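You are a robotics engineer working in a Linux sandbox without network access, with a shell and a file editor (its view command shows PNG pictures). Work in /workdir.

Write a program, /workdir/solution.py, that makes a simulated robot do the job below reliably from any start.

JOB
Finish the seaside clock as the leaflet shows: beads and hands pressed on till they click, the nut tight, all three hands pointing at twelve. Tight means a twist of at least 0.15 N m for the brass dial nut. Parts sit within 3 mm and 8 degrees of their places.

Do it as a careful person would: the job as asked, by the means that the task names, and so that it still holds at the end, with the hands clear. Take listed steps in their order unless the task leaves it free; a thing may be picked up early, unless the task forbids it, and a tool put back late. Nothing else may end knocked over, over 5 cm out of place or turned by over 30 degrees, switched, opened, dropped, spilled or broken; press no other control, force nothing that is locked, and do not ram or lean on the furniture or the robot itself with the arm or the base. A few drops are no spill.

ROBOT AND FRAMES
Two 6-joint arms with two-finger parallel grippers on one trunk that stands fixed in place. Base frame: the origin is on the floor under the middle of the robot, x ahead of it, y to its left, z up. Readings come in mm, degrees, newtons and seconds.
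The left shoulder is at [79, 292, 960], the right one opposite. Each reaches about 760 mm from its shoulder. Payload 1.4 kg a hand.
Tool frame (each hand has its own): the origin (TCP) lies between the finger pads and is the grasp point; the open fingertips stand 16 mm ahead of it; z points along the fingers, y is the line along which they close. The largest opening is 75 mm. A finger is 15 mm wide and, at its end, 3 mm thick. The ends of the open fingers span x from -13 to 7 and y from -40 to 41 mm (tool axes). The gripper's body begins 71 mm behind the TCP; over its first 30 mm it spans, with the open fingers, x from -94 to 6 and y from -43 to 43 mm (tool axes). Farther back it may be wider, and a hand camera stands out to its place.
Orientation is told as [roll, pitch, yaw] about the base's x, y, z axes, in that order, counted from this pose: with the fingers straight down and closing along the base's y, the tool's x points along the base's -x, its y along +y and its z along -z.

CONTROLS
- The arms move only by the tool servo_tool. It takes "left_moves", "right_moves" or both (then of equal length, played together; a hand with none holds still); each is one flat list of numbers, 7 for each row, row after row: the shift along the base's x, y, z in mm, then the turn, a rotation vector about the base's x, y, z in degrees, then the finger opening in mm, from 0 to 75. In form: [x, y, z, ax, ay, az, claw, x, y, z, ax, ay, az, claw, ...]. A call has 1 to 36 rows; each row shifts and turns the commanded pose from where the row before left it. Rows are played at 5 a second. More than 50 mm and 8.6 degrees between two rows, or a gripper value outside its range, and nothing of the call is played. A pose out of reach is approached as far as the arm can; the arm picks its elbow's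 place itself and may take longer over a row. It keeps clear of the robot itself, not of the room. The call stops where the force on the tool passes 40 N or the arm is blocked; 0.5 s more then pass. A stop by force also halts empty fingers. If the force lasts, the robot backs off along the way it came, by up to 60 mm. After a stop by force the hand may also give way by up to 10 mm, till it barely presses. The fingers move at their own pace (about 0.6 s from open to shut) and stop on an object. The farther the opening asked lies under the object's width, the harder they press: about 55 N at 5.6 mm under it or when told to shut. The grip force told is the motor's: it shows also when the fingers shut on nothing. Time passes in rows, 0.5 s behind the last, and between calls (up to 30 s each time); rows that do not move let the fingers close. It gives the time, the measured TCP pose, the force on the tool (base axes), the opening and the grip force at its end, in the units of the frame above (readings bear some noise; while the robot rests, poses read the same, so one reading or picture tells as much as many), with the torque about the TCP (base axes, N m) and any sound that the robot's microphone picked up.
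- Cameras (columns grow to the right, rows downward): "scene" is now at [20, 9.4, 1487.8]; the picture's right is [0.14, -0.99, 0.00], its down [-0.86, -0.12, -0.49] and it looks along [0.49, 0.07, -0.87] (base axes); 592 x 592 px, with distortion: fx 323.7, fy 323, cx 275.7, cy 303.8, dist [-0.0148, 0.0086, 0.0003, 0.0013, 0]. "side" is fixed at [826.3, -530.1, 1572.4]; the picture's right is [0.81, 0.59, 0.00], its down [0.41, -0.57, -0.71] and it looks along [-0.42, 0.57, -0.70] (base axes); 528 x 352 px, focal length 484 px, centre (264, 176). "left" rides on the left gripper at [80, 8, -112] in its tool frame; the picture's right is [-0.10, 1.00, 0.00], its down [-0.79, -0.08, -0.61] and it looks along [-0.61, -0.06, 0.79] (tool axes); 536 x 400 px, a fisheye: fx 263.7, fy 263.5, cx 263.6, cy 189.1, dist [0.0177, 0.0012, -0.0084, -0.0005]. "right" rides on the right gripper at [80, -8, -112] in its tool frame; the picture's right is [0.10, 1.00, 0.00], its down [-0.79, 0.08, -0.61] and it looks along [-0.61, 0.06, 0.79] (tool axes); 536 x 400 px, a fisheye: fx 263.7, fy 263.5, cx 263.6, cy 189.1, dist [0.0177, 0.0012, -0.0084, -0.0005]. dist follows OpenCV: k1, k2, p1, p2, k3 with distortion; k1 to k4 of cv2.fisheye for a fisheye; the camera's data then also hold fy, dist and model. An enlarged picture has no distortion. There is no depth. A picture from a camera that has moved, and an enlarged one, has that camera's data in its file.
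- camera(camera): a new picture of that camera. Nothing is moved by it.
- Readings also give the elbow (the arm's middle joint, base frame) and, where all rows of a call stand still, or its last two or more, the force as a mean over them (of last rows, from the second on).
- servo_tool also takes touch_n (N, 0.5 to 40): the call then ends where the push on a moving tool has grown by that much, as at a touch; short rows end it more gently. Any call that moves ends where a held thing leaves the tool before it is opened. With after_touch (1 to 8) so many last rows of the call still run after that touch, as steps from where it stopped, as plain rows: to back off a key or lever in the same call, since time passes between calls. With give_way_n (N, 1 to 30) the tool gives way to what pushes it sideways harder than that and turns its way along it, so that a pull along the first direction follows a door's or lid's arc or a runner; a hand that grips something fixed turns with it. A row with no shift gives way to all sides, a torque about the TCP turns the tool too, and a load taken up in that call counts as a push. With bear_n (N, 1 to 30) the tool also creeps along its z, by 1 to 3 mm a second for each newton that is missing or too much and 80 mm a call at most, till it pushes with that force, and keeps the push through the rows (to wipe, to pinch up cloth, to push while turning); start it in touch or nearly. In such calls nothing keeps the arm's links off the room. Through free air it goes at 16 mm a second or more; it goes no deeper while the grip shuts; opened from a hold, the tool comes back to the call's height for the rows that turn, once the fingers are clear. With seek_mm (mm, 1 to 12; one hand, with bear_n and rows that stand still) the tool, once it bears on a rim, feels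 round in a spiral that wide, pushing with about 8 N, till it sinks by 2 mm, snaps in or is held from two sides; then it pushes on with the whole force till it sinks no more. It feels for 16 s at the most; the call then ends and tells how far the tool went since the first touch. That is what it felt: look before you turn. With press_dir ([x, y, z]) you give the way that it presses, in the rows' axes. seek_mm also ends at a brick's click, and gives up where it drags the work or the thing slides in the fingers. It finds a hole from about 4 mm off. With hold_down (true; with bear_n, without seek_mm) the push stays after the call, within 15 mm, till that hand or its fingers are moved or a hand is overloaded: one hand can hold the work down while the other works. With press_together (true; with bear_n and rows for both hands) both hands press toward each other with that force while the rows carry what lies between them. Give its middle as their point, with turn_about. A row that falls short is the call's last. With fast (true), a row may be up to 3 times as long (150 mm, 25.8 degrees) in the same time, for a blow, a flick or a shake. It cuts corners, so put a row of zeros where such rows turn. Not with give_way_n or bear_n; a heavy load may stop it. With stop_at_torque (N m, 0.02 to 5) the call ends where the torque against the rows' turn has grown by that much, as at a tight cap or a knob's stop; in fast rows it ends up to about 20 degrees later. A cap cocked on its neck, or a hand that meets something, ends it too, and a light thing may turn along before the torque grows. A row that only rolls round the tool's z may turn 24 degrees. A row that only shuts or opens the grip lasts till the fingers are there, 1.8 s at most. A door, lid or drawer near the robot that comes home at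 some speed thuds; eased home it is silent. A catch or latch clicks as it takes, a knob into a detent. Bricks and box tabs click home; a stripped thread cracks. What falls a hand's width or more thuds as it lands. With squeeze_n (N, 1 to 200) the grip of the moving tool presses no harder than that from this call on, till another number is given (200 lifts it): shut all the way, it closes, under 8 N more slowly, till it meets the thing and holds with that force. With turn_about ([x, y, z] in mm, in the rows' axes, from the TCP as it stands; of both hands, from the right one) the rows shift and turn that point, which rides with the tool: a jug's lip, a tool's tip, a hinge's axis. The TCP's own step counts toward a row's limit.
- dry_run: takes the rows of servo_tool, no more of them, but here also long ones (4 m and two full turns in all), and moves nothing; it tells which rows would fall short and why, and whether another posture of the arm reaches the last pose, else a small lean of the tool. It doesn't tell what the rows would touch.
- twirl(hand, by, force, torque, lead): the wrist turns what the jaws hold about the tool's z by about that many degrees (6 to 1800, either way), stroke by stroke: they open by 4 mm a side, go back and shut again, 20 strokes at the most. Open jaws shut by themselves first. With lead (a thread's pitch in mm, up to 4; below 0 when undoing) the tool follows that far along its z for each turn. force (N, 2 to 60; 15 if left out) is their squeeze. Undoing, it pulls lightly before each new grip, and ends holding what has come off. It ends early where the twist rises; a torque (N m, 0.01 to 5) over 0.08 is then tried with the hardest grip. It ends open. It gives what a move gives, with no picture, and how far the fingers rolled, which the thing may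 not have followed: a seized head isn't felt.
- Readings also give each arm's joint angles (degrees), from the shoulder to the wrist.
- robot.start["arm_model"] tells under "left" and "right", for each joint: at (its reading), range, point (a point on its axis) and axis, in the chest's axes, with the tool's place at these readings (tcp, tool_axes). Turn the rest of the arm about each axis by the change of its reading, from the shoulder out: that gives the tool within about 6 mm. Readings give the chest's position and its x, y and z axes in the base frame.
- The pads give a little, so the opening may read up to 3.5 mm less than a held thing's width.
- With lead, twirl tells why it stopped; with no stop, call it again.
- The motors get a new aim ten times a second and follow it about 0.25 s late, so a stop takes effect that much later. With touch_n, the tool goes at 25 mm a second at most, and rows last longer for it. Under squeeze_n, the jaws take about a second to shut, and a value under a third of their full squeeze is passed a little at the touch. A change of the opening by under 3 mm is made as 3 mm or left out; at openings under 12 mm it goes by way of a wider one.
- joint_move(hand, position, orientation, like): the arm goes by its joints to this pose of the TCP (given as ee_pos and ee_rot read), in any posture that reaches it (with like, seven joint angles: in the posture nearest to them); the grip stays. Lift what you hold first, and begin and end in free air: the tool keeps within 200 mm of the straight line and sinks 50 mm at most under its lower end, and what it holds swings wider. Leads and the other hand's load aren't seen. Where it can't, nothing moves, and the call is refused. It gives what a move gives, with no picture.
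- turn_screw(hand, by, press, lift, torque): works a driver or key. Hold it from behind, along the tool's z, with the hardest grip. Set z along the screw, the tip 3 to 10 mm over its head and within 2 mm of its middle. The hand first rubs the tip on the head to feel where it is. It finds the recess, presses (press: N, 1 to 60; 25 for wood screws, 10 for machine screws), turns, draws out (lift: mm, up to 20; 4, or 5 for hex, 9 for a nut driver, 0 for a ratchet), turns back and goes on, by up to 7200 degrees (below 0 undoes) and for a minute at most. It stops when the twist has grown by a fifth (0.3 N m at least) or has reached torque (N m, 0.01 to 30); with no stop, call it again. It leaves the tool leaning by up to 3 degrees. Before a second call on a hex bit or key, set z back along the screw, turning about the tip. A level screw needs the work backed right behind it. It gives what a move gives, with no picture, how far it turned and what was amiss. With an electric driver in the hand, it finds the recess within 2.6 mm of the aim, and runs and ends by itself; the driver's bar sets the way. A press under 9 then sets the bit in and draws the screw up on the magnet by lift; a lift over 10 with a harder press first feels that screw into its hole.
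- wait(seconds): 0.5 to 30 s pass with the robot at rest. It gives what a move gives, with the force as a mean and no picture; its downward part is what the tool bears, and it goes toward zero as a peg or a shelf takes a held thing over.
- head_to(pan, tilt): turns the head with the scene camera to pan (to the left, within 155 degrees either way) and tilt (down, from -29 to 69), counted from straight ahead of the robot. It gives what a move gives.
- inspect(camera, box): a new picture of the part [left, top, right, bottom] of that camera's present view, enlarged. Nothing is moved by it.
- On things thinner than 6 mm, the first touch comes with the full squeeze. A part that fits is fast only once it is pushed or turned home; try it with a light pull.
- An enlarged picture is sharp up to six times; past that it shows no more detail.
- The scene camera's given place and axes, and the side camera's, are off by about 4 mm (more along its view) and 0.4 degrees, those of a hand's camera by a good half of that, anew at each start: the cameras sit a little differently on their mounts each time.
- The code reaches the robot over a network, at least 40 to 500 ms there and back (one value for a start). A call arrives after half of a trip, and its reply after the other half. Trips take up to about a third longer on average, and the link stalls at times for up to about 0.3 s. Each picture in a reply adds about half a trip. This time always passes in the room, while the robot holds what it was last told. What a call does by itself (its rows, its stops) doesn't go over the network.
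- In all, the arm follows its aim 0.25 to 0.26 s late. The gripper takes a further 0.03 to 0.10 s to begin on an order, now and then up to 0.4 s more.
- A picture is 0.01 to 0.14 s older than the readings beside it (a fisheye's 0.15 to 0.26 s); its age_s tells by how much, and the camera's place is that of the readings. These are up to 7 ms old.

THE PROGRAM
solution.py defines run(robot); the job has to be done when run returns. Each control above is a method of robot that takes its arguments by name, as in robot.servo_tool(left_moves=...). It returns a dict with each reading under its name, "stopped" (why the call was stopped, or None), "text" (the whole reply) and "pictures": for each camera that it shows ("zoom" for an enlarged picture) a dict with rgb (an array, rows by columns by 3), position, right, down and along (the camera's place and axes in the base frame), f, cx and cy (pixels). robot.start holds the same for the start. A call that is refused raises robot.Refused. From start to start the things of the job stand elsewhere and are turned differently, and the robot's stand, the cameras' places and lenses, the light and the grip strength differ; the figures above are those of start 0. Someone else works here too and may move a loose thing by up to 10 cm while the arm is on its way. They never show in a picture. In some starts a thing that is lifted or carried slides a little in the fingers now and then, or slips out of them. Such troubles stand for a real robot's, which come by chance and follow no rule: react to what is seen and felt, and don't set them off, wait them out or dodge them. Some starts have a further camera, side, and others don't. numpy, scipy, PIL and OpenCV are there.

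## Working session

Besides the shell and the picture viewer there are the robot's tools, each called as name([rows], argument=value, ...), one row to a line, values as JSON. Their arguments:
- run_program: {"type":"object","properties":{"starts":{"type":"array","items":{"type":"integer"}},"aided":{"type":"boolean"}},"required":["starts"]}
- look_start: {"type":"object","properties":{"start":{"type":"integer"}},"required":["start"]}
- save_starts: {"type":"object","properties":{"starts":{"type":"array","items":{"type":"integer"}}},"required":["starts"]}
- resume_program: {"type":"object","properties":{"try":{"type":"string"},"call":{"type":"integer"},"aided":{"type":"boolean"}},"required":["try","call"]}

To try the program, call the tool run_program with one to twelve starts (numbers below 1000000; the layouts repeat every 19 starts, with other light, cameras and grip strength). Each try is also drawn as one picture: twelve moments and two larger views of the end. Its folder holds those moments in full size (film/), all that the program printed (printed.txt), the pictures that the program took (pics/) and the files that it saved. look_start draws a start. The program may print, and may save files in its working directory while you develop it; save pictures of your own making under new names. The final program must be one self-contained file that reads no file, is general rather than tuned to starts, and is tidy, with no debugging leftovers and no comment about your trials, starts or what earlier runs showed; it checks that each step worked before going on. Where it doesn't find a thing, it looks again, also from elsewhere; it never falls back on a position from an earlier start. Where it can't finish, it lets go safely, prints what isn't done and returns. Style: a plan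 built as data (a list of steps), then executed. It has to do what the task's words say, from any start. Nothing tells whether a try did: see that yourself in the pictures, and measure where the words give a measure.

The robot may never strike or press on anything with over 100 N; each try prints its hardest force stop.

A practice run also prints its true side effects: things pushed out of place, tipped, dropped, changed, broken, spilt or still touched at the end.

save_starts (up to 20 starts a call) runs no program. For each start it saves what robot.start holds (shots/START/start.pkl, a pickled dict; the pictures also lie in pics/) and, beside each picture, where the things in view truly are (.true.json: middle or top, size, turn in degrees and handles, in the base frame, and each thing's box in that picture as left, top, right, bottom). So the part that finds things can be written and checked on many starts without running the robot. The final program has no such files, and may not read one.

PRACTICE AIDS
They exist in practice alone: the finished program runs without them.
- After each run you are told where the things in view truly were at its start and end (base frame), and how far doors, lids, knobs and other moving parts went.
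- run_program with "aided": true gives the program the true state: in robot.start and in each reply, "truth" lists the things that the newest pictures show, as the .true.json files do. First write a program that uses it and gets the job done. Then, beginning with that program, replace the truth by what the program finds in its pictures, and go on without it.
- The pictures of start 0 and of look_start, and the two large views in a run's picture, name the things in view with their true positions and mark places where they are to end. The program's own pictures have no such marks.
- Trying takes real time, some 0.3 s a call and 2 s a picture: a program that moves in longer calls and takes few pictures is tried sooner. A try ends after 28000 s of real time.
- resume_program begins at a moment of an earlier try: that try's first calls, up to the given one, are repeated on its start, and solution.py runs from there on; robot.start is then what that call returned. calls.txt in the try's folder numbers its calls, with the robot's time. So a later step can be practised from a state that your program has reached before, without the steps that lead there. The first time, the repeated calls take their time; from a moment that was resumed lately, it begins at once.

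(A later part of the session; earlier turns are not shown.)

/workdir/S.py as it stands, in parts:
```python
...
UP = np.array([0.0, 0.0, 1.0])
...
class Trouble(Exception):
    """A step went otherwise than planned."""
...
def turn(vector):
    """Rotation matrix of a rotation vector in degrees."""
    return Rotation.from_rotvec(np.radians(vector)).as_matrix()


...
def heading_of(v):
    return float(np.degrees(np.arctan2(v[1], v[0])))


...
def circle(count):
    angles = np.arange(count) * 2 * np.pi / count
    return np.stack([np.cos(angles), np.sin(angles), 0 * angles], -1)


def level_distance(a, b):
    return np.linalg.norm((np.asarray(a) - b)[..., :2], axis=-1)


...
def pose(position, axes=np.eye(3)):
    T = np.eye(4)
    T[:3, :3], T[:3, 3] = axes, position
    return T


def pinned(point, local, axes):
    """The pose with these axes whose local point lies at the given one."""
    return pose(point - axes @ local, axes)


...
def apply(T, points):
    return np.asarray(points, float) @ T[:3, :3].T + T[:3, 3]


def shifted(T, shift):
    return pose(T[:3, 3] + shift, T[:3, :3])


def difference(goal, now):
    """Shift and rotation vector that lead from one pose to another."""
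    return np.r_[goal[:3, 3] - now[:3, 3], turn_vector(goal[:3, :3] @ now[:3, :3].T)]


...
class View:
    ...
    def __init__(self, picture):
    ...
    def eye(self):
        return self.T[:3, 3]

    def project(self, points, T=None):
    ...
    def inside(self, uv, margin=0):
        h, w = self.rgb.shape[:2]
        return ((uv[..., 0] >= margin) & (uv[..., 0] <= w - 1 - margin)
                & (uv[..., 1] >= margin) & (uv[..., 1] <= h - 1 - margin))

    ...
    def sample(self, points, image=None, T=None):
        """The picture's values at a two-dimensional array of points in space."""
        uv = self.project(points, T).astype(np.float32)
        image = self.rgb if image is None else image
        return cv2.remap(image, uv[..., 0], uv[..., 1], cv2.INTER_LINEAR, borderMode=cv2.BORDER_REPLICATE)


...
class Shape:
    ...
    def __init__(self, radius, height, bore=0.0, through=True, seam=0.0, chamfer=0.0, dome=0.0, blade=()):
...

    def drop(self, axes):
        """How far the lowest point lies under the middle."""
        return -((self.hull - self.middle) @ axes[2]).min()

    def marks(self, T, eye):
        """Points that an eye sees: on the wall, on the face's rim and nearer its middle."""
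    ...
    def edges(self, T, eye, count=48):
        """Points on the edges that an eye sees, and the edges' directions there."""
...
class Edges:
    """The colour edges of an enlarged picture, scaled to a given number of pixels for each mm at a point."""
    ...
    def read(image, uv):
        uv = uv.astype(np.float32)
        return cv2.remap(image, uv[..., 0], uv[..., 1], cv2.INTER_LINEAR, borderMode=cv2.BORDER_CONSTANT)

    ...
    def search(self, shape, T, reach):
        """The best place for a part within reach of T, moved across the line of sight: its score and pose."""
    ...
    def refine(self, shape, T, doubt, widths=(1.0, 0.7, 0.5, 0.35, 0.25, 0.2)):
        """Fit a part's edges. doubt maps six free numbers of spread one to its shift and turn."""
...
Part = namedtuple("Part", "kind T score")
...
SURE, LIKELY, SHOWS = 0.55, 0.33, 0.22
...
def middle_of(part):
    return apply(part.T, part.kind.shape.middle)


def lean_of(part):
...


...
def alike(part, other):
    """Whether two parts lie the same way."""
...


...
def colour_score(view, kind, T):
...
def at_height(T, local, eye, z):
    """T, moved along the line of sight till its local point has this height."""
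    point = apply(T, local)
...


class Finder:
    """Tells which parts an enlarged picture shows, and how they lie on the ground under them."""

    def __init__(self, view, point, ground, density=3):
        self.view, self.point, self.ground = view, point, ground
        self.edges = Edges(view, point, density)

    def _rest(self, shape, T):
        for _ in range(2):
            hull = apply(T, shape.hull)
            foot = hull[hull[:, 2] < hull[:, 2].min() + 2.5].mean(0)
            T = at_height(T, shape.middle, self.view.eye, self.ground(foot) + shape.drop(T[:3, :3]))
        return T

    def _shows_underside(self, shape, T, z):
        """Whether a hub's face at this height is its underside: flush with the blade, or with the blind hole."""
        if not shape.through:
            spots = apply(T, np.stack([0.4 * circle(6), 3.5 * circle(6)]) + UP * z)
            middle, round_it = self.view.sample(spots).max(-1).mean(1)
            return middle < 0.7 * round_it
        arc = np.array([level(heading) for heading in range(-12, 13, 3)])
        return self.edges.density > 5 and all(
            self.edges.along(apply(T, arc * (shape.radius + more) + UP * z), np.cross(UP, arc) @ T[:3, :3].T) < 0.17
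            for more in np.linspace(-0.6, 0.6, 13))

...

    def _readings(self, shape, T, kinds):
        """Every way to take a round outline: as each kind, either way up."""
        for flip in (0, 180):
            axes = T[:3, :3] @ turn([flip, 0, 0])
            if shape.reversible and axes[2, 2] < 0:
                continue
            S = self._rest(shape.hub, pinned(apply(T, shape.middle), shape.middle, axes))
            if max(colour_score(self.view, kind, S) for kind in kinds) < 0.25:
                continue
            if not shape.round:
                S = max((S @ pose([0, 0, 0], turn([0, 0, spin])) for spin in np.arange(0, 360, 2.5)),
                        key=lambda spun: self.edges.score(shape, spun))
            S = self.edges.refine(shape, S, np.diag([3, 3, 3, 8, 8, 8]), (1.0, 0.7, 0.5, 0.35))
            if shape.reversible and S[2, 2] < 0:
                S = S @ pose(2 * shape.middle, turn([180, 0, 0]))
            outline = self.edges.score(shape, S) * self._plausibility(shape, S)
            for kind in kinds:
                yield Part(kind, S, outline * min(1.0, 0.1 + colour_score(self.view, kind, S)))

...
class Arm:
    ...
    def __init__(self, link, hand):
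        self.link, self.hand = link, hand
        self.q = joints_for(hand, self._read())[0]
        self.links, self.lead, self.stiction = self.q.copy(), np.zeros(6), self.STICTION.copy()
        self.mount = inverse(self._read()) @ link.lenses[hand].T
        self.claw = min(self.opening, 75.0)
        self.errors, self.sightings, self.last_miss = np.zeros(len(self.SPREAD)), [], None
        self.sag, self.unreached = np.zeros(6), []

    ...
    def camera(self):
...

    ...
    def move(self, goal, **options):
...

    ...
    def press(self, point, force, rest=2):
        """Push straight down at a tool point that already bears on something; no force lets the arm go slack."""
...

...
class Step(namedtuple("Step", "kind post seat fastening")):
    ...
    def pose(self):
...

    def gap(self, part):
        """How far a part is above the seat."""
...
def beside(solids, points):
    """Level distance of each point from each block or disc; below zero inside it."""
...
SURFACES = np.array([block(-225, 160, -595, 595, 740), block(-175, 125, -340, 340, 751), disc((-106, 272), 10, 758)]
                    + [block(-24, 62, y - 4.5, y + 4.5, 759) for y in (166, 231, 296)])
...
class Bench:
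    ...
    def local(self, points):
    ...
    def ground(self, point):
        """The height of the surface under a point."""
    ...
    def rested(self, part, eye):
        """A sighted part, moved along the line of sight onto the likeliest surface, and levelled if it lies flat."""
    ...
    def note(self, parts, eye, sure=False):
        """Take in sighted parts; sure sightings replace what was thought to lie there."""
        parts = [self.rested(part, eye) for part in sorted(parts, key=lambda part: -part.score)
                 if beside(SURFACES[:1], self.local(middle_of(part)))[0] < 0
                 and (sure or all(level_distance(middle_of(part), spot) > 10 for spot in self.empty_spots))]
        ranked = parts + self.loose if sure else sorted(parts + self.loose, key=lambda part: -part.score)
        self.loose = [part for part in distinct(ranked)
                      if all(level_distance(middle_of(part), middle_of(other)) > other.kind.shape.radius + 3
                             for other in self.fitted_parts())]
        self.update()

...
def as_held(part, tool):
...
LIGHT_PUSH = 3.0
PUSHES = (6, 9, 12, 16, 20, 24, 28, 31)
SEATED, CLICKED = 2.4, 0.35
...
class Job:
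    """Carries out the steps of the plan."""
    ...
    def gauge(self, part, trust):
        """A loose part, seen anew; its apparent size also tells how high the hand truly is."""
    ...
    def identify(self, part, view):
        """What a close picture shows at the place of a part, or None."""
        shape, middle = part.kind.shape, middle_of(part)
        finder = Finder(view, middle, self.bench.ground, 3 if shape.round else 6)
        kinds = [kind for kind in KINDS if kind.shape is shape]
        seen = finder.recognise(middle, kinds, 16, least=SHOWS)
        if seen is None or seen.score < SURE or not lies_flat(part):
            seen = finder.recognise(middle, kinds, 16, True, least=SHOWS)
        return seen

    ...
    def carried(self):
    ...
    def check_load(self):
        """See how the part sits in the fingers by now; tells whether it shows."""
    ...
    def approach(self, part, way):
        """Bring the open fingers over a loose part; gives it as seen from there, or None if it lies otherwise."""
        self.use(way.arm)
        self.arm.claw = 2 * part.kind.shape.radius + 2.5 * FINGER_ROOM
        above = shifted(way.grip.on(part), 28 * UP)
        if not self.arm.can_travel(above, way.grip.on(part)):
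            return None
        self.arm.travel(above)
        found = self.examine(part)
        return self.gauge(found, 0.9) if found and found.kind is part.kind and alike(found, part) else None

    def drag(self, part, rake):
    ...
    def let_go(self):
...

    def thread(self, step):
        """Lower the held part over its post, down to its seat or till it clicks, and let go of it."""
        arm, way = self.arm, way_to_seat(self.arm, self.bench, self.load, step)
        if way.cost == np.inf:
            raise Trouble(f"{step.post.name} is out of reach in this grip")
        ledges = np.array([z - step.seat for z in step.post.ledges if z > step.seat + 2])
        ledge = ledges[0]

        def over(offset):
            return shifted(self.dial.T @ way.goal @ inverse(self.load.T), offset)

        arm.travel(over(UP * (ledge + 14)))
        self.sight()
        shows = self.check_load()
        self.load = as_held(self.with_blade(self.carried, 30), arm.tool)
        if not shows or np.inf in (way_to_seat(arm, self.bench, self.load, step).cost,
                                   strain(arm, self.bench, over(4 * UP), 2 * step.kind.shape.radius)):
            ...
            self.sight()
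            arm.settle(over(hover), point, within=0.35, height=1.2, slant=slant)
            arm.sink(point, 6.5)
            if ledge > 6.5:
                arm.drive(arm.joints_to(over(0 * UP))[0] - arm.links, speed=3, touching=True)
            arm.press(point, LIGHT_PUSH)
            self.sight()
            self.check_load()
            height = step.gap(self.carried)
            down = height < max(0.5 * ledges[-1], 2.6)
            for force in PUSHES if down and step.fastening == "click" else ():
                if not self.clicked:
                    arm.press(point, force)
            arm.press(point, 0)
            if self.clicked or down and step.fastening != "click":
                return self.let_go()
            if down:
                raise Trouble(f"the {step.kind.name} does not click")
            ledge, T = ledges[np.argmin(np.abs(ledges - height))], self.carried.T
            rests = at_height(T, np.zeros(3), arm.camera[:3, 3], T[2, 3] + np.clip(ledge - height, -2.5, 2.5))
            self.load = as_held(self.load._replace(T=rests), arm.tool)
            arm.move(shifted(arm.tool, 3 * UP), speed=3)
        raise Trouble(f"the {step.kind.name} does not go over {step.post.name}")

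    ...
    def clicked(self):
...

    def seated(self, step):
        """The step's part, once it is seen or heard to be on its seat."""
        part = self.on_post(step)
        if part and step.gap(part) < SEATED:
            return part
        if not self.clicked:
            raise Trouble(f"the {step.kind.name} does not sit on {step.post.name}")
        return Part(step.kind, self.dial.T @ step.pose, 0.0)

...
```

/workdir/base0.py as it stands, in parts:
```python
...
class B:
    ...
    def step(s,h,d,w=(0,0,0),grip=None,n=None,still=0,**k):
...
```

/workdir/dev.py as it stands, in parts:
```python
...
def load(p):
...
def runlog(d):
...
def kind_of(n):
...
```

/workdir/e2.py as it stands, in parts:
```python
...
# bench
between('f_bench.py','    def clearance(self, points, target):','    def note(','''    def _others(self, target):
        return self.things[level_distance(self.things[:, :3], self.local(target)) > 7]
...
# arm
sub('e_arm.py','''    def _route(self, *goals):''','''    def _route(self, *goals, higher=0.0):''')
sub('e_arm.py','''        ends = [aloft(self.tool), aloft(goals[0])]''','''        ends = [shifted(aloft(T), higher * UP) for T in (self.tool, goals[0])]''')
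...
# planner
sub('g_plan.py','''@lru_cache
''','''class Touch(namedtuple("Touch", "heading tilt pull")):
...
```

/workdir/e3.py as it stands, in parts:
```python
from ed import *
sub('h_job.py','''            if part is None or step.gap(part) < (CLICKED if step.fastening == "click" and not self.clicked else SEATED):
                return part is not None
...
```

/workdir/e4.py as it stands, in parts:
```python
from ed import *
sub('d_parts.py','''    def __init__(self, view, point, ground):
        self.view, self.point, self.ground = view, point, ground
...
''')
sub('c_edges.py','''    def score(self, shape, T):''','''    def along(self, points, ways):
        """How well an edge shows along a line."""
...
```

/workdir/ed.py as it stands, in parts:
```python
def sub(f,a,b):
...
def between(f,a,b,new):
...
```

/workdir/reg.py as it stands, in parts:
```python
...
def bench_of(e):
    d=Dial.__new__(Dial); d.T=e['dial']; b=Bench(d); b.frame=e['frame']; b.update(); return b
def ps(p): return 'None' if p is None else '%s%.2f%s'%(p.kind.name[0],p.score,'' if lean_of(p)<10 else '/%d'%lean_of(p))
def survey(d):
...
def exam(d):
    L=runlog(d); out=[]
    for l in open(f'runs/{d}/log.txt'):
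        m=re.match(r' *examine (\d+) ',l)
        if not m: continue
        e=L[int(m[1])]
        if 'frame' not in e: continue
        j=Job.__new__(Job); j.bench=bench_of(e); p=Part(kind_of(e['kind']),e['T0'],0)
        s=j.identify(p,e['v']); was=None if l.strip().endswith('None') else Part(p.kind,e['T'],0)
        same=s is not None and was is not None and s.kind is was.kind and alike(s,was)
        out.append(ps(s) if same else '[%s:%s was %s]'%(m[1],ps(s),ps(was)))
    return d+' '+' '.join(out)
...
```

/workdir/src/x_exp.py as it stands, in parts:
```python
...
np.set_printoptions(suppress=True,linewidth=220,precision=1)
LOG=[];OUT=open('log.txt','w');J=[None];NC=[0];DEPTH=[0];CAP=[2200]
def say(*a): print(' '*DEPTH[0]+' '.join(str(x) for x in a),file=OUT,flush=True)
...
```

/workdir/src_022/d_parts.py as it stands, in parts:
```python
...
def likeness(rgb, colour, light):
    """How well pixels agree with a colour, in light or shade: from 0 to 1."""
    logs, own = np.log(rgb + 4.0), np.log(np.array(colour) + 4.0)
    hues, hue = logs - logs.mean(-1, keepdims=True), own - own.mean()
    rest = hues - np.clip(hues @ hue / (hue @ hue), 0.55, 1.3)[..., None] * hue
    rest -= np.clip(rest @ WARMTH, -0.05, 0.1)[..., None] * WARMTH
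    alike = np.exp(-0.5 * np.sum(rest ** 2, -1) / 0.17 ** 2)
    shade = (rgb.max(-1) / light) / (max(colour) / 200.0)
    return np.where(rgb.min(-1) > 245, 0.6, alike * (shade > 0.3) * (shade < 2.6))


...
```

View /workdir/pics/g.png

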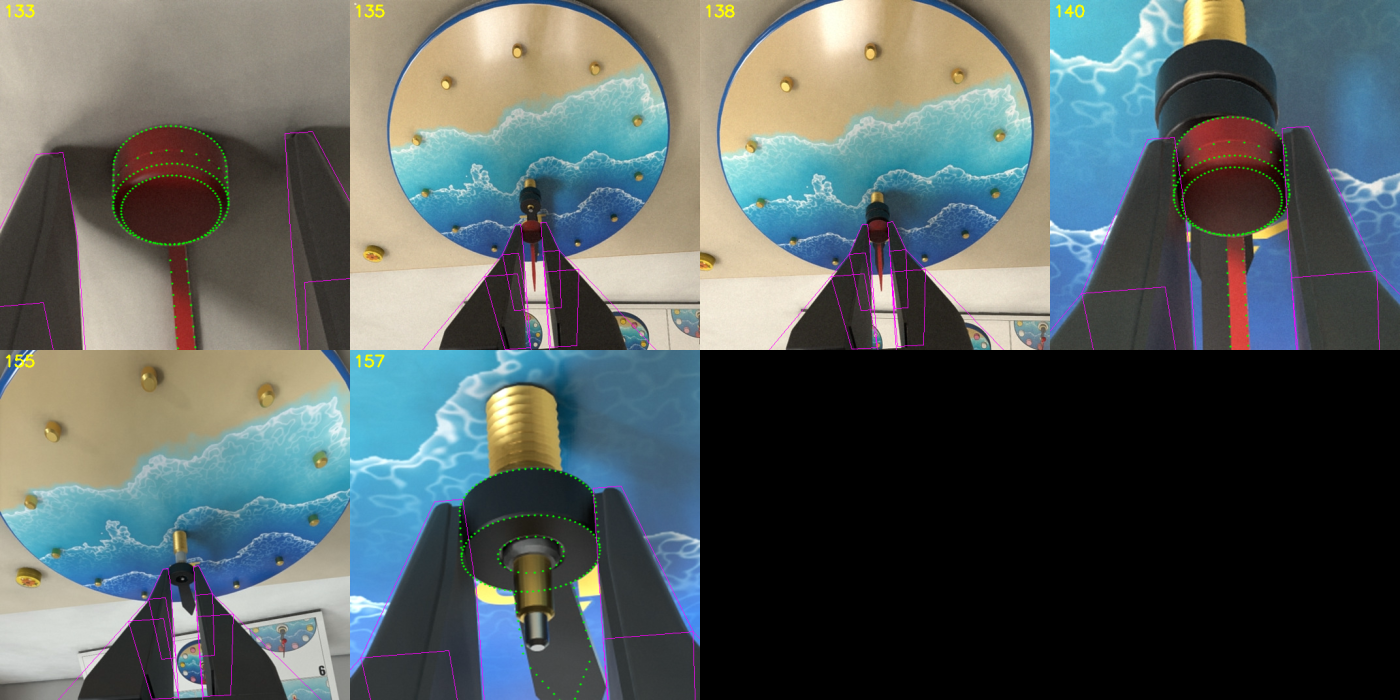

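```bash
cd /workdir && cat > t16.py <<'EOF'
import re,glob,sys,collections,numpy as np
R=collections.defaultdict(list)
for f in [x for a in sys.argv[1:] for x in sorted(glob.glob('runs/'+a+'*/log.txt'))]:
    ls=open(f).read().split('\n'); kind=None
    for i,l in enumerate(ls):
        if l.startswith('====='): kind='bead' if 'bead' in l else l.split()[2]
        if re.match(r' +press 3.0',l):
            for j in range(i+1,min(i+10,len(ls))):
                m=re.match(r' +load (\w+) \[(.*)\]',ls[j])
                if m:
                    x=np.array(m[2].split(),float); rest=[]
                    for t in ls[j+1:j+16]:
                        if not t.startswith(' ') or 'settle' in t: rest.append(t); break
                        rest.append(t)
                    res='click' if any('snap' in t for t in rest+ls[i-1:j]) else 'retry' if ' settle' in rest[-1] else 'TROUBLE' if 'TROUBLE' in rest[-1] else 'down'
                    R[kind,res].append((np.hypot(*x[:2]),x[2])); break
for k,v in sorted(R.items()):
    v=np.array(v); print(k,len(v),'lat',np.percentile(v[:,0],[0,50,90,100]).round(1),'z',np.percentile(v[:,1],[0,10,50,90,100]).round(1), v.round(1).tolist() if len(v)<9 and k[1] in('retry','TROUBLE') else '')
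EOF
python3 t16.py 019 020 021 022 023
```

```text
('hour', 'TROUBLE') 3 lat [0.4 0.5 2.  2.4] z [-0.7 -0.2  1.6  4.7  5.5] [[0.4, 5.5], [2.4, 1.6], [0.5, -0.7]]
('hour', 'click') 16 lat [0.1 0.3 0.8 1.6] z [-0.9 -0.8  0.2  0.8  2.2] 
('hour', 'retry') 22 lat [ 0.1  1.8  8.2 16.6] z [-5.5 -0.5  5.8 10.5 12.3] 
('minute', 'click') 13 lat [0.2 0.4 1.2 3.8] z [-7.1 -5.9 -0.1  0.5  0.6] 
('minute', 'down') 1 lat [438.6 438.6 438.6 438.6] z [-35.1 -35.1 -35.1 -35.1 -35.1] 
('minute', 'retry') 10 lat [0.1 1.1 6.9 8.3] z [-0.5 -0.2  4.6  8.4  8.9] 
('second', 'TROUBLE') 3 lat [ 0.6  2.9  8.7 10.2] z [-1.4 -0.7  1.9  2.1  2.1] [[2.9, 2.1], [10.2, -1.4], [0.6, 1.9]]
('second', 'click') 9 lat [0.4 0.9 1.7 1.9] z [-1.5 -0.6  0.2  1.1  1.7] 
```

```bash
cd /workdir && cat > /tmp/p3.py <<'EOF'
from ed import *
import re
between('d_parts.py','    def __init__(self, view, point, ground, density=3):','    def _rest(','''    def __init__(self, view, point, ground, density=3, expected=None):
        self.view, self.point, self.ground, self.expected = view, point, ground, expected
        self.edges = Edges(view, point, density)

''')
between('d_parts.py','    def _shows_underside(','    def _readings(','''    def _spun(self, shape, T):
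        """A hub's pose, turned to where a strip in the colour of its face stands out from the ground on both sides."""
        def tones(points):
            return np.sqrt(self.view.sample(points) + 8.0)

        ways, x = circle(360)[:, None], np.linspace(shape.radius + 3, 40, 16)[:, None]
        line = ways * x + UP * shape.BLADE_Z
        aside = np.cross(UP, ways) * (np.interp(x, *shape.blade.T[:2]) + 1.8)
        strip, left, right = (tones(apply(T, line + side * aside)) for side in (0, 1, -1))
        face = np.median(tones(np.vstack(shape.marks(T, self.view.eye))[None]), 1)
        contrast = np.sqrt(np.maximum(np.sum((left - strip) * (right - strip), -1), 0))
        score = contrast * self.view.inside(self.view.project(apply(T, line))) / (
            contrast + 2 + np.linalg.norm(strip - face, axis=-1))
        return T @ pose([0, 0, 0], turn([0, 0, np.argmax(ndimage.gaussian_filter1d(score.sum(1), 2, mode="wrap"))]))

    def _plausibility(self, shape, T):
        """A blade lies nearly level and the way up that is expected; a blind hole shows on the underside only."""
        if shape.round:
            return 1.0
        odds = np.interp(abs(T[2, 0]), [0.2, 0.5], [1.0, 0.6])
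        if shape.through:
            return odds * (0.75 if self.expected and self.expected.T[:3, 2] @ T[:3, 2] < 0 else 1.0)
        from_above = (self.view.eye - T[:3, 3]) @ T[:3, 2] > 0
        spots = apply(T, np.stack([0.4 * circle(6), 3.5 * circle(6)]) + UP * shape.height * from_above)
        middle, round_it = self.view.sample(spots).max(-1).mean(1)
        return odds * (0.7 if from_above == (middle < 0.7 * round_it) else 1.0)

''')
between('d_parts.py','''            if not shape.round:
                S = max((S @''','''            if shape.reversible and S[2, 2] < 0:
                S = S @''','''            S = self.edges.refine(shape, S if shape.round else self._spun(shape, S), np.diag([3, 3, 3, 8, 8, 8]),
                                  (1.0, 0.7, 0.5, 0.35))
''')
sub('d_parts.py','''                S = S @ pose(2 * shape.middle, turn([180, 0, 0]))
''','''                S = shape.flipped(S)
''')
sub('d_parts.py','''        for flip in (0, 180):
            axes = T[:3, :3] @ turn([flip, 0, 0])
            if shape.reversible and axes[2, 2] < 0:
                continue
            S = self._rest(shape.hub, pinned(apply(T, shape.middle), shape.middle, axes))
''','''        for S in (T, shape.flipped(T)):
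            if shape.reversible and S[2, 2] < 0:
                continue
            S = self._rest(shape.hub, S)
''')
sub('c_edges.py','''    def drop(self, axes):''','''    def flipped(self, T):
        """The pose that fills the same space the other way up."""
        return T @ pose(2 * self.middle, turn([180, 0, 0]))

    def drop(self, axes):''')
for f in ('e_arm.py','g_plan.py'):
    s=open('src/'+f).read().replace('unreached','failed_poses'); open('src/'+f,'w').write(s)
sub('g_plan.py','''    cost += sum(30 * np.exp(-np.sum((difference(T, goal) / [20, 20, 60, 8, 8, 8]) ** 2)) for goal in arm.failed_poses)''',
 '''    cost += sum(30 * np.exp(-np.sum((difference(T, old) / [20, 20, 60, 8, 8, 8]) ** 2)) for old in arm.failed_poses)''')
sub('h_job.py','''        return self.gauge(found, 0.9) if found and found.kind is part.kind and alike(found, part) else None
''','''        if found is None:
            self.arm.failed_poses.append(above)
        return self.gauge(found, 0.9) if found and found.kind is part.kind and alike(found, part) else None
''')
sub('f_bench.py','''        parts = [self.rested(part, eye) for part in sorted(parts, key=lambda part: -part.score)
                 if beside(SURFACES[:1], self.local(middle_of(part)))[0] < 0
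                 and (sure or all(level_distance(middle_of(part), spot) > 10 for spot in self.empty_spots))]
''','''        def credible(part):
            misses = sum(level_distance(middle_of(part), spot) < 10 for spot in self.empty_spots)
            on_table = beside(SURFACES[:1], self.local(middle_of(part)))[0] < 0
            return on_table and (sure or misses < (3 if part.score > SURE else 1))

        parts = [self.rested(part, eye) for part in sorted(parts, key=lambda part: -part.score) if credible(part)]
''')
sub('h_job.py','3 if shape.round else 6)','3 if shape.round else 6, part)')
sub('h_job.py','PUSHES = (6, 9, 12, 16, 20, 24, 28, 31)','PUSHES = [(6, 9, 12, 16), (9, 16, 20, 24), (12, 20, 27, 31)]')
between('h_job.py','''            height = step.gap(self.carried)
''','''        raise Trouble(f"the {step.kind.name} does not go over''','''            down = (step.gap(self.carried) < max(0.5 * ledges[-1], 2.6)
                    and level_distance(self.carried.T[:3, 3], apply(self.dial.T, step.post.foot)) < 2.2)
            if down and step.fastening == "click":
                down = self.press_home(pushes.pop(0))
            arm.press(point, 0)
            if down or self.clicked:
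                return self.let_go()
            if not pushes:
                self.load = self.load._replace(T=step.kind.shape.flipped(self.load.T))
                raise Trouble(f"the {step.kind.name} does not click this way up")
            ledge = self.ledge_under_load(step, ledges)
            arm.move(shifted(arm.tool, 3 * UP), speed=3)
''')
sub('h_job.py','''    def thread(self, step):''','''    def ledge_under_load(self, step, ledges):
        """The ledge of the post at which the held part has stopped; this also tells how the part sits in the hand."""
        self.check_load()
        height, T = step.gap(self.carried), self.carried.T
        ledge = ledges[np.argmin(np.abs(ledges - height))]
        if abs(ledge - height) < 3:
            rests = at_height(T, np.zeros(3), self.arm.camera[:3, 3], T[2, 3] + ledge - height)
            self.load = as_held(self.load._replace(T=rests), self.arm.tool)
        return ledge

    def thread(self, step):''')
sub('h_job.py','''    def seated(self, step):''','''    def press_home(self, forces):
        """Push the held part down ever harder; tells whether it clicked."""
        for force in itertools.takewhile(lambda _: not self.clicked, forces):
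            self.arm.press(self.load.T[:3, 3], force)
        return self.clicked

    def seated(self, step):''')
sub('h_job.py','''                self.load = self.load._replace(T=step.kind.shape.flipped(self.load.T))
                raise Trouble(f"the {step.kind.name} does not click this way up")
''','''                if step.kind.shape.through:
                    # An open hub looks alike from both sides, and clicks only the right way up.
                    self.load = self.load._replace(T=step.kind.shape.flipped(self.load.T))
                raise Trouble(f"the {step.kind.name} does not click")
''')
EOF
PYTHONPATH=. python3 /tmp/p3.py; sh build.sh; python3 lint.py; cat > t13.py <<'EOF'
from dev import *
from S import *
from reg import bench_of
import re,sys,time
from multiprocessing import Pool
def ps(p): return 'None' if p is None else '%s%.2f%s'%(p.kind.name[0],p.score,('' if lean_of(p)<6 else '/%d'%lean_of(p))+('' if p.kind.shape.round else 'h%d'%heading_of(p.T[:,0])))
def f(d):
    L=runlog(d); out=[]; t0=time.process_time(); n=0
    for l in open(f'runs/{d}/log.txt'):
        m=re.match(r' *examine (\d+) ',l)
        if not m or int(m[1])>=len(L): continue
        e=L[int(m[1])]
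        if 'frame' not in e: continue
        p=Part(kind_of(e['kind']),e['T0'],0)
        if p.kind.shape.round or n>17: continue
        j=Job.__new__(Job); j.bench=bench_of(e); n+=1; sh=p.kind.shape
        if p.T[2,2]<0: p=p._replace(T=sh.flipped(p.T))
        a,b=j.identify(p,e['v']),j.identify(p._replace(T=sh.flipped(p.T)),e['v'])
        out.append(m[1]+':'+ps(a)+('' if a and b and alike(a,b) else '|'+ps(b)[1:]))
    return d[:3]+d[9:]+' %.1fs '%((time.process_time()-t0)/max(n,1))+' '.join(out).replace('0.','.')
cv2.setNumThreads(0)
for r in Pool(2).imap(f,[os.path.basename(x) for a in sys.argv[1:] for x in sorted(glob.glob('runs/'+a+'*'))]): print(r)
EOF
python3 t13.py 023
```

```text
undefined thread pushes
once run
once PUSHES
023100 0.1s 28:h.83h0|.66/178h2 44:m.85h0|.80/177h0 63:s.69h0
023101 0.1s 28:h.81h0|.76/177h0 47:h.78h-13|.81/176h-13 65:m.79h0|.80/178h0 84:m.47h6|.40/177h12 91:m.79h51|.73/176h56 94:m.77h49|.81/178h49 110:s.69h0 130:s.64h4 137:s.71h53 140:s.71h52
023102 0.2s 28:h.83h-7|.70/177h-7 47:None|one 89:None|one 117:None|one 145:None|one
023103 0.1s 30:h.77h10|.75/177h10 49:None|one 60:h.72h18|.72/176h18 76:m.74h10|.75/178h10 95:m.73h11|.74/177h12 111:s.61h10 131:s.58/7h10 138:s.67h-6 141:s.60h-5
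023104 0.1s 29:h.78h12|.75/177h12 45:m.76h12|.76/178h12 61:s.71h12
023105 0.1s 28:h.76h0|.74/176h0 47:h.79h-2|.79/175h-2 63:m.77h-1|.77/178h0 82:m.80h-1|.79/178h0 98:s.70h-1 117:s.73h0
023106 0.2s 29:h.78h-10|.70/177h-9 48:h.50/8h-16|.49/171h-29 51:h.44/174h-18 54:h.58/7h-12|.58/171h-17 57:h.41/8h-20|.34/171h-4 60:h.65/8h-12|.66/171h-17 63:h.31/6h-23|.28/171h-11 66:h.59/7h-17|.57/172h-31 69:h.45/173h-18 72:h.53/7h-11|.52/172h-4 75:h.36/6h-22|.32/171h-10 78:h.56/7h-18|.57/171h-31 81:h.42/174h-18 84:h.59/7h-19|.59/172h-18 87:h.40/174h-18 103:h.53/8h-17|.53/172h-29 106:h.39/7h-20|.33/170h-6 109:h.56/7h-17|.57/172h-18
02375 0.2s 28:h.57h4|.54/178h4 47:h.32h4|.26/175h-1 54:h.67h-14|.60/179h-20 57:h.57h-13|.63/175h-13 73:m.58h3|.58/178h4 93:m.57h4|.46/177h5 109:s.54h4 129:s.62h4
02376 0.1s 30:h.71h8|.70/177h8 49:h.70h-20|.66/176h-20 65:m.69h8|.69/178h8 84:m.73h8|.76/177h9 100:s.58h8 119:s.56h8 126:s.60h17 129:s.66h17 152:s.65h16 158:s.67h16 177:s.62/176h-62
02377 0.1s 28:h.72h5|.72/176h5 47:h.70h5|.60/177h5 63:m.60h5|.62/178h8 66:m.72h5|.72/178h5 85:m.68h3|.71/177h7 93:m.67h-53|.70/179h-67 96:m.84h-53|.83/176h-53 112:s.62h5 131:s.60h3
02391 0.1s 29:h.69h-3|.69/177h-3 51:m.74h-3|.74/178h-3 67:s.65h-3 90:s.62h6 96:s.66h6 119:s.59h8 125:s.63h7
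02394 0.2s 28:h.81h4|.74/178h4 47:h.47/7h-27 55:h.52/8h36|.57/173h32 58:h.51h34|.58/172h33 61:h.40/173h33 64:h.62/6h39|.61/173h34 67:h.38/173h33 70:h.62/6h39|.60/173h33 73:h.39/173h33 76:h.60/7h40|.64/173h34 79:h.41/173h33 82:h.61/6h39|.63/173h33 85:h.40/173h33 88:h.64/6h39|.66/173h34 91:h.40/173h33 94:h.61/7h40|.68/173h33 110:h.41/173h33 113:h.62/7h40|.66/173h34
```

```bash
cd /workdir && cat > /tmp/p4.py <<'EOF'
from ed import *
sub('d_parts.py','''    def __init__(self, view, point, ground, density=3, expected=None):
        self.view, self.point, self.ground, self.expected = view, point, ground, expected
''','''    def __init__(self, view, point, ground, density=3, expected_axis=UP):
        self.view, self.point, self.ground, self.expected_axis = view, point, ground, expected_axis
''')
between('d_parts.py','''        """A blade lies nearly level and''','''        from_above = (self.view.eye - T[:3, 3]) @ T[:3, 2] > 0
        spots''','''        """A blade's tip rests on the ground, and a blind hole shows on the underside only."""
        if shape.round:
            return 1.0
        tip = apply(T, shape.blade[-1])
        rise = tip[2] - shape.BLADE_Z - apply(T, shape.hub.hull)[:, 2].min()
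        odds = np.interp(min(abs(rise), abs(rise + self.ground(T[:3, 3]) - self.ground(tip))), [2, 4.5], [1.0, 0.6])
        if shape.through:
            return odds * (0.8 if self.expected_axis @ T[:3, 2] < -0.5 else 1.0)
''')
sub('h_job.py','3 if shape.round else 6, part)','3 if shape.round else 6, part.T[:3, 2])')
sub('h_job.py','''        ledge = ledges[0]

        def over''','''        ledge, pushes = ledges[0], list(PUSHES)

        def over''')
EOF
PYTHONPATH=. python3 /tmp/p4.py; sh build.sh; python3 lint.py; sed -i 's/n>17/n>11/' t13.py; python3 t13.py 023; cat > t17.py <<'EOF'
from dev import *
from S import *
from reg import bench_of
for d,ks in (('023_start102',(47,89)),('023_start103',(49,))):
  L=runlog(d)
  for k in ks:
    e=L[k]; p=Part(kind_of(e['kind']),e['T0'],0); sh=p.kind.shape; m=middle_of(p)
    F=Finder(e['v'],m,bench_of(e).ground,6)
    s,T=F.edges.search(sh.hub,F._rest(sh.hub,pinned(m,sh.middle,np.eye(3))),16); print(d,k,round(s,2),(T[:3,3]-p.T[:3,3]).round(1),colour_score(e['v'],p.kind,F._rest(sh.hub,T)),[round(x.score,2) for x in F._readings(sh,T,[p.kind])])
EOF
python3 t17.py; python3 v.py s=300 023_start103 49 023_start75 47 023_start101 84
```

```text
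once run
023100 0.1s 28:h.83h0 44:m.85h0|.80/177h0 63:s.69h0
023101 0.1s 28:h.81h0|.71/177h0 47:h.78h-13|.81/176h-13 65:m.79h0|.77/178h0 84:m.46h6|.40/176h14 91:m.66h51 94:m.77h49|.81/178h49 110:s.69h0 130:s.64h4 137:s.71h53 140:s.71h52
023102 0.2s 28:h.83h-7 47:None|one 89:None|one 117:None|one 145:None|one
023103 0.2s 30:h.77h10|.74/177h10 49:None|one 60:h.72h18|.72/176h18 76:m.74h10|.62/178h10 95:m.73h11|.74/177h12 111:s.61h10 131:s.53/12h9 138:s.67h-6 141:s.51h-5
023104 0.1s 29:h.78h12|.72/177h12 45:m.76h12|.70/178h12 61:s.71h12
023105 0.1s 28:h.76h0|.74/176h0 47:h.79h-2|.79/175h-2 63:m.77h-1|.77/178h0 82:m.80h-1|.79/178h0 98:s.70h-1 117:s.65h0
023106 0.2s 29:h.78h-10|.66/177h-9 48:h.39/171h-29 51:h.47/174h-18 54:h.49/49h-15|.58/171h-17 57:h.27/171h-4 60:h.53/171h-17 63:h.23/171h-11 66:h.46/172h-31 69:h.48/173h-18 72:h.42/172h-4 75:h.26/171h-10 78:h.45/171h-31
02375 0.2s 28:h.57h4|.50/178h4 47:h.32h4 54:h.67h-14 57:h.57h-13|.63/175h-13 73:m.58h3|.53/178h4 93:m.57h4|.46/177h5 109:s.54h4 129:s.62h4
02376 0.1s 30:h.71h8|.69/177h8 49:h.70h-20|.66/176h-20 65:m.69h8|.57/178h8 84:m.73h8|.76/177h9 100:s.58h8 119:s.56h8 126:s.60h17 129:s.63h17 152:s.65h16 158:s.67h16 177:s.37/176h-62
02377 0.1s 28:h.72h5|.72/176h5 47:h.70h5|.60/177h5 63:m.60h5 66:m.72h5|.60/178h5 85:m.68h3 93:m.67h-53 96:m.82h-53|.83/176h-53 112:s.62h5 131:s.60h3
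02391 0.2s 29:h.69h-3|.69/177h-3 51:m.74h-3|.72/178h-3 67:s.65h-3 90:s.54h6 96:s.58h6 119:s.59h8 125:s.55h7
02394 0.2s 28:h.81h4|.66/178h4 47:h.28/7h-27|.30/172h-43 55:h.46/173h32 58:h.50h34|.58/172h33 61:h.42/173h33 64:h.49/173h34 67:h.41/173h33 70:h.48/173h33 73:h.41/173h33 76:h.51/173h34 79:h.44/173h33 82:h.50/173h33Traceback (most recent call last):
  File "/workdir/t17.py", line 3, in <module>
    from reg import bench_of
  File "/workdir/reg.py", line 34, in <module>
    LEAN=KINDS if 'lean' in sys.argv[1] else ()
                            ~~~~~~~~^^^
IndexError: list index out of range
```

View /workdir/pics/g.png

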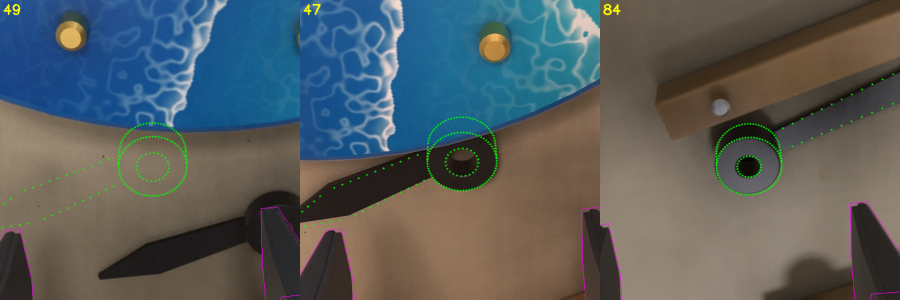

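```bash
cd /workdir && cat > /tmp/p5.py <<'EOF'
from ed import *
between('d_parts.py','''        odds = np.interp(min(abs(rise)''','''        from_above = (self.view.eye - T[:3, 3]) @ T[:3, 2] > 0
        spots''','''        rise = min(abs(rise), abs(rise + self.ground(T[:3, 3]) - self.ground(tip)))
        if shape.through:
            return np.interp(rise, [2, 4.5], [1.0, 0.6]) * (0.8 if self.expected_axis @ T[:3, 2] < -0.5 else 1.0)
''')
sub('d_parts.py','return odds * (0.7 if from_above','return np.interp(rise, [10, 30], [1.0, 0.6]) * (0.7 if from_above')
EOF
PYTHONPATH=. python3 /tmp/p5.py; sh build.sh; python3 lint.py; python3 t17.py x; python3 reg.py survey 023 | cut -c1-170
```

```text
once run
023_start102 47 0.69 [11.1 -5.6  4.1] 0.21071219546641765 []
023_start102 89 0.65 [10.9 -6.6  5.4] 0.22150569415989385 []
023_start103 49 0.13 [-4.6 -9.9 -9.3] 0.02372700833613702 []
023_start100 L5 3s min 0.58 miss [] other ['m0.66', 'h0.64', 's0.62']
023_start101 L6 2s min 0.56 miss [] other ['h0.68', 's0.62', 'm0.61']
023_start102 L7 2s min 0.60 miss [] other ['h0.69', 'm0.63', 's0.61']
023_start103 L8 3s min 0.59 miss [] other ['m0.66', 's0.65', 'h0.64']
023_start104 L9 2s min 0.57 miss [] other ['h0.66', 'm0.65', 's0.63']
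023_start105 L10 3s min 0.63 miss ['yellow bead/46'] other ['s0.65', 'h0.65', 'm0.62']
023_start106 L11 3s min 0.59 miss [] other ['h0.68', 'm0.64', 's0.57']
023_start75 L18 3s min 0.58 miss [] other ['h0.63', 'm0.57', 's0.55']
023_start76 L0 3s min 0.65 miss [] other ['h0.65', 'm0.63', 's0.62']
023_start77 L1 3s min 0.67 miss [] other ['s0.68', 'h0.64', 'm0.63']
023_start91 L15 3s min 0.61 miss [] other ['s0.66', 'm0.64', 'h0.60']
023_start94 L18 3s min 0.63 miss [] other ['s0.62', 'h0.61', 'm0.58']
```

```bash
cd /workdir && cat > /tmp/p6.py <<'EOF'
from ed import *
sub('d_parts.py','alike * (shade > 0.3) * (shade < 2.6))','alike * (shade > 0.3) * np.where(shade < 2.6, 1.0, 0.4))')
sub('d_parts.py','in light or shade: from 0 to 1','in light, shade or sheen: from 0 to 1')
EOF
PYTHONPATH=. python3 /tmp/p6.py; sh build.sh; python3 t17.py x; python3 reg.py survey 023 | cut -c1-170; python3 reg.py surveylean 023_start105 023_start76| cut -c1-200; sed -i 's/CAP=\[2200\]/CAP=[1900]/' src/x_exp.py; sh build.sh; tail -3 solution.py
```

```text
023_start102 47 0.69 [11.1 -5.6  4.1] 0.48581383422309204 [np.float64(0.32), np.float64(0.22)]
023_start102 89 0.65 [10.9 -6.6  5.4] 0.49647155546359834 [np.float64(0.33), np.float64(0.22)]
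023_start103 49 0.13 [-4.6 -9.9 -9.3] 0.06614003390152876 []
023_start100 L5 3s min 0.58 miss [] other ['m0.66', 'h0.64', 's0.62']
023_start101 L6 3s min 0.56 miss [] other ['h0.68', 's0.62', 'm0.61']
023_start102 L7 3s min 0.60 miss [] other ['h0.69', 'm0.63', 's0.61']
023_start103 L8 3s min 0.59 miss [] other ['m0.66', 's0.65', 'h0.64']
023_start104 L9 3s min 0.57 miss [] other ['h0.66', 'm0.65', 's0.63']
023_start105 L10 3s min 0.63 miss ['yellow bead/46'] other ['s0.65', 'h0.65', 'm0.62']
023_start106 L11 3s min 0.59 miss [] other ['h0.68', 'm0.64', 's0.57']
023_start75 L18 3s min 0.58 miss [] other ['h0.63', 'm0.57', 's0.55']
023_start76 L0 3s min 0.65 miss [] other ['h0.65', 'm0.63', 's0.62']
023_start77 L1 3s min 0.67 miss [] other ['s0.68', 'h0.64', 'm0.63']
023_start91 L15 3s min 0.61 miss [] other ['s0.66', 'm0.64', 'h0.60']
023_start94 L18 3s min 0.63 miss [] other ['s0.62', 'h0.61', 'm0.58']
023_start105 L10 30s min 0.60 miss [] other ['s0.65', 'h0.65', 'm0.62', 'c0.39/51']
023_start76 L0 23s min 0.65 miss [] other ['h0.65', 'm0.63', 's0.62']
  try: _run(robot)
  except Exception: say(traceback.format_exc()); print('CRASH',traceback.format_exc()[-200:])
  finally: say('END call',NC[0],'cpu %.0f'%time.process_time()); dump()
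```

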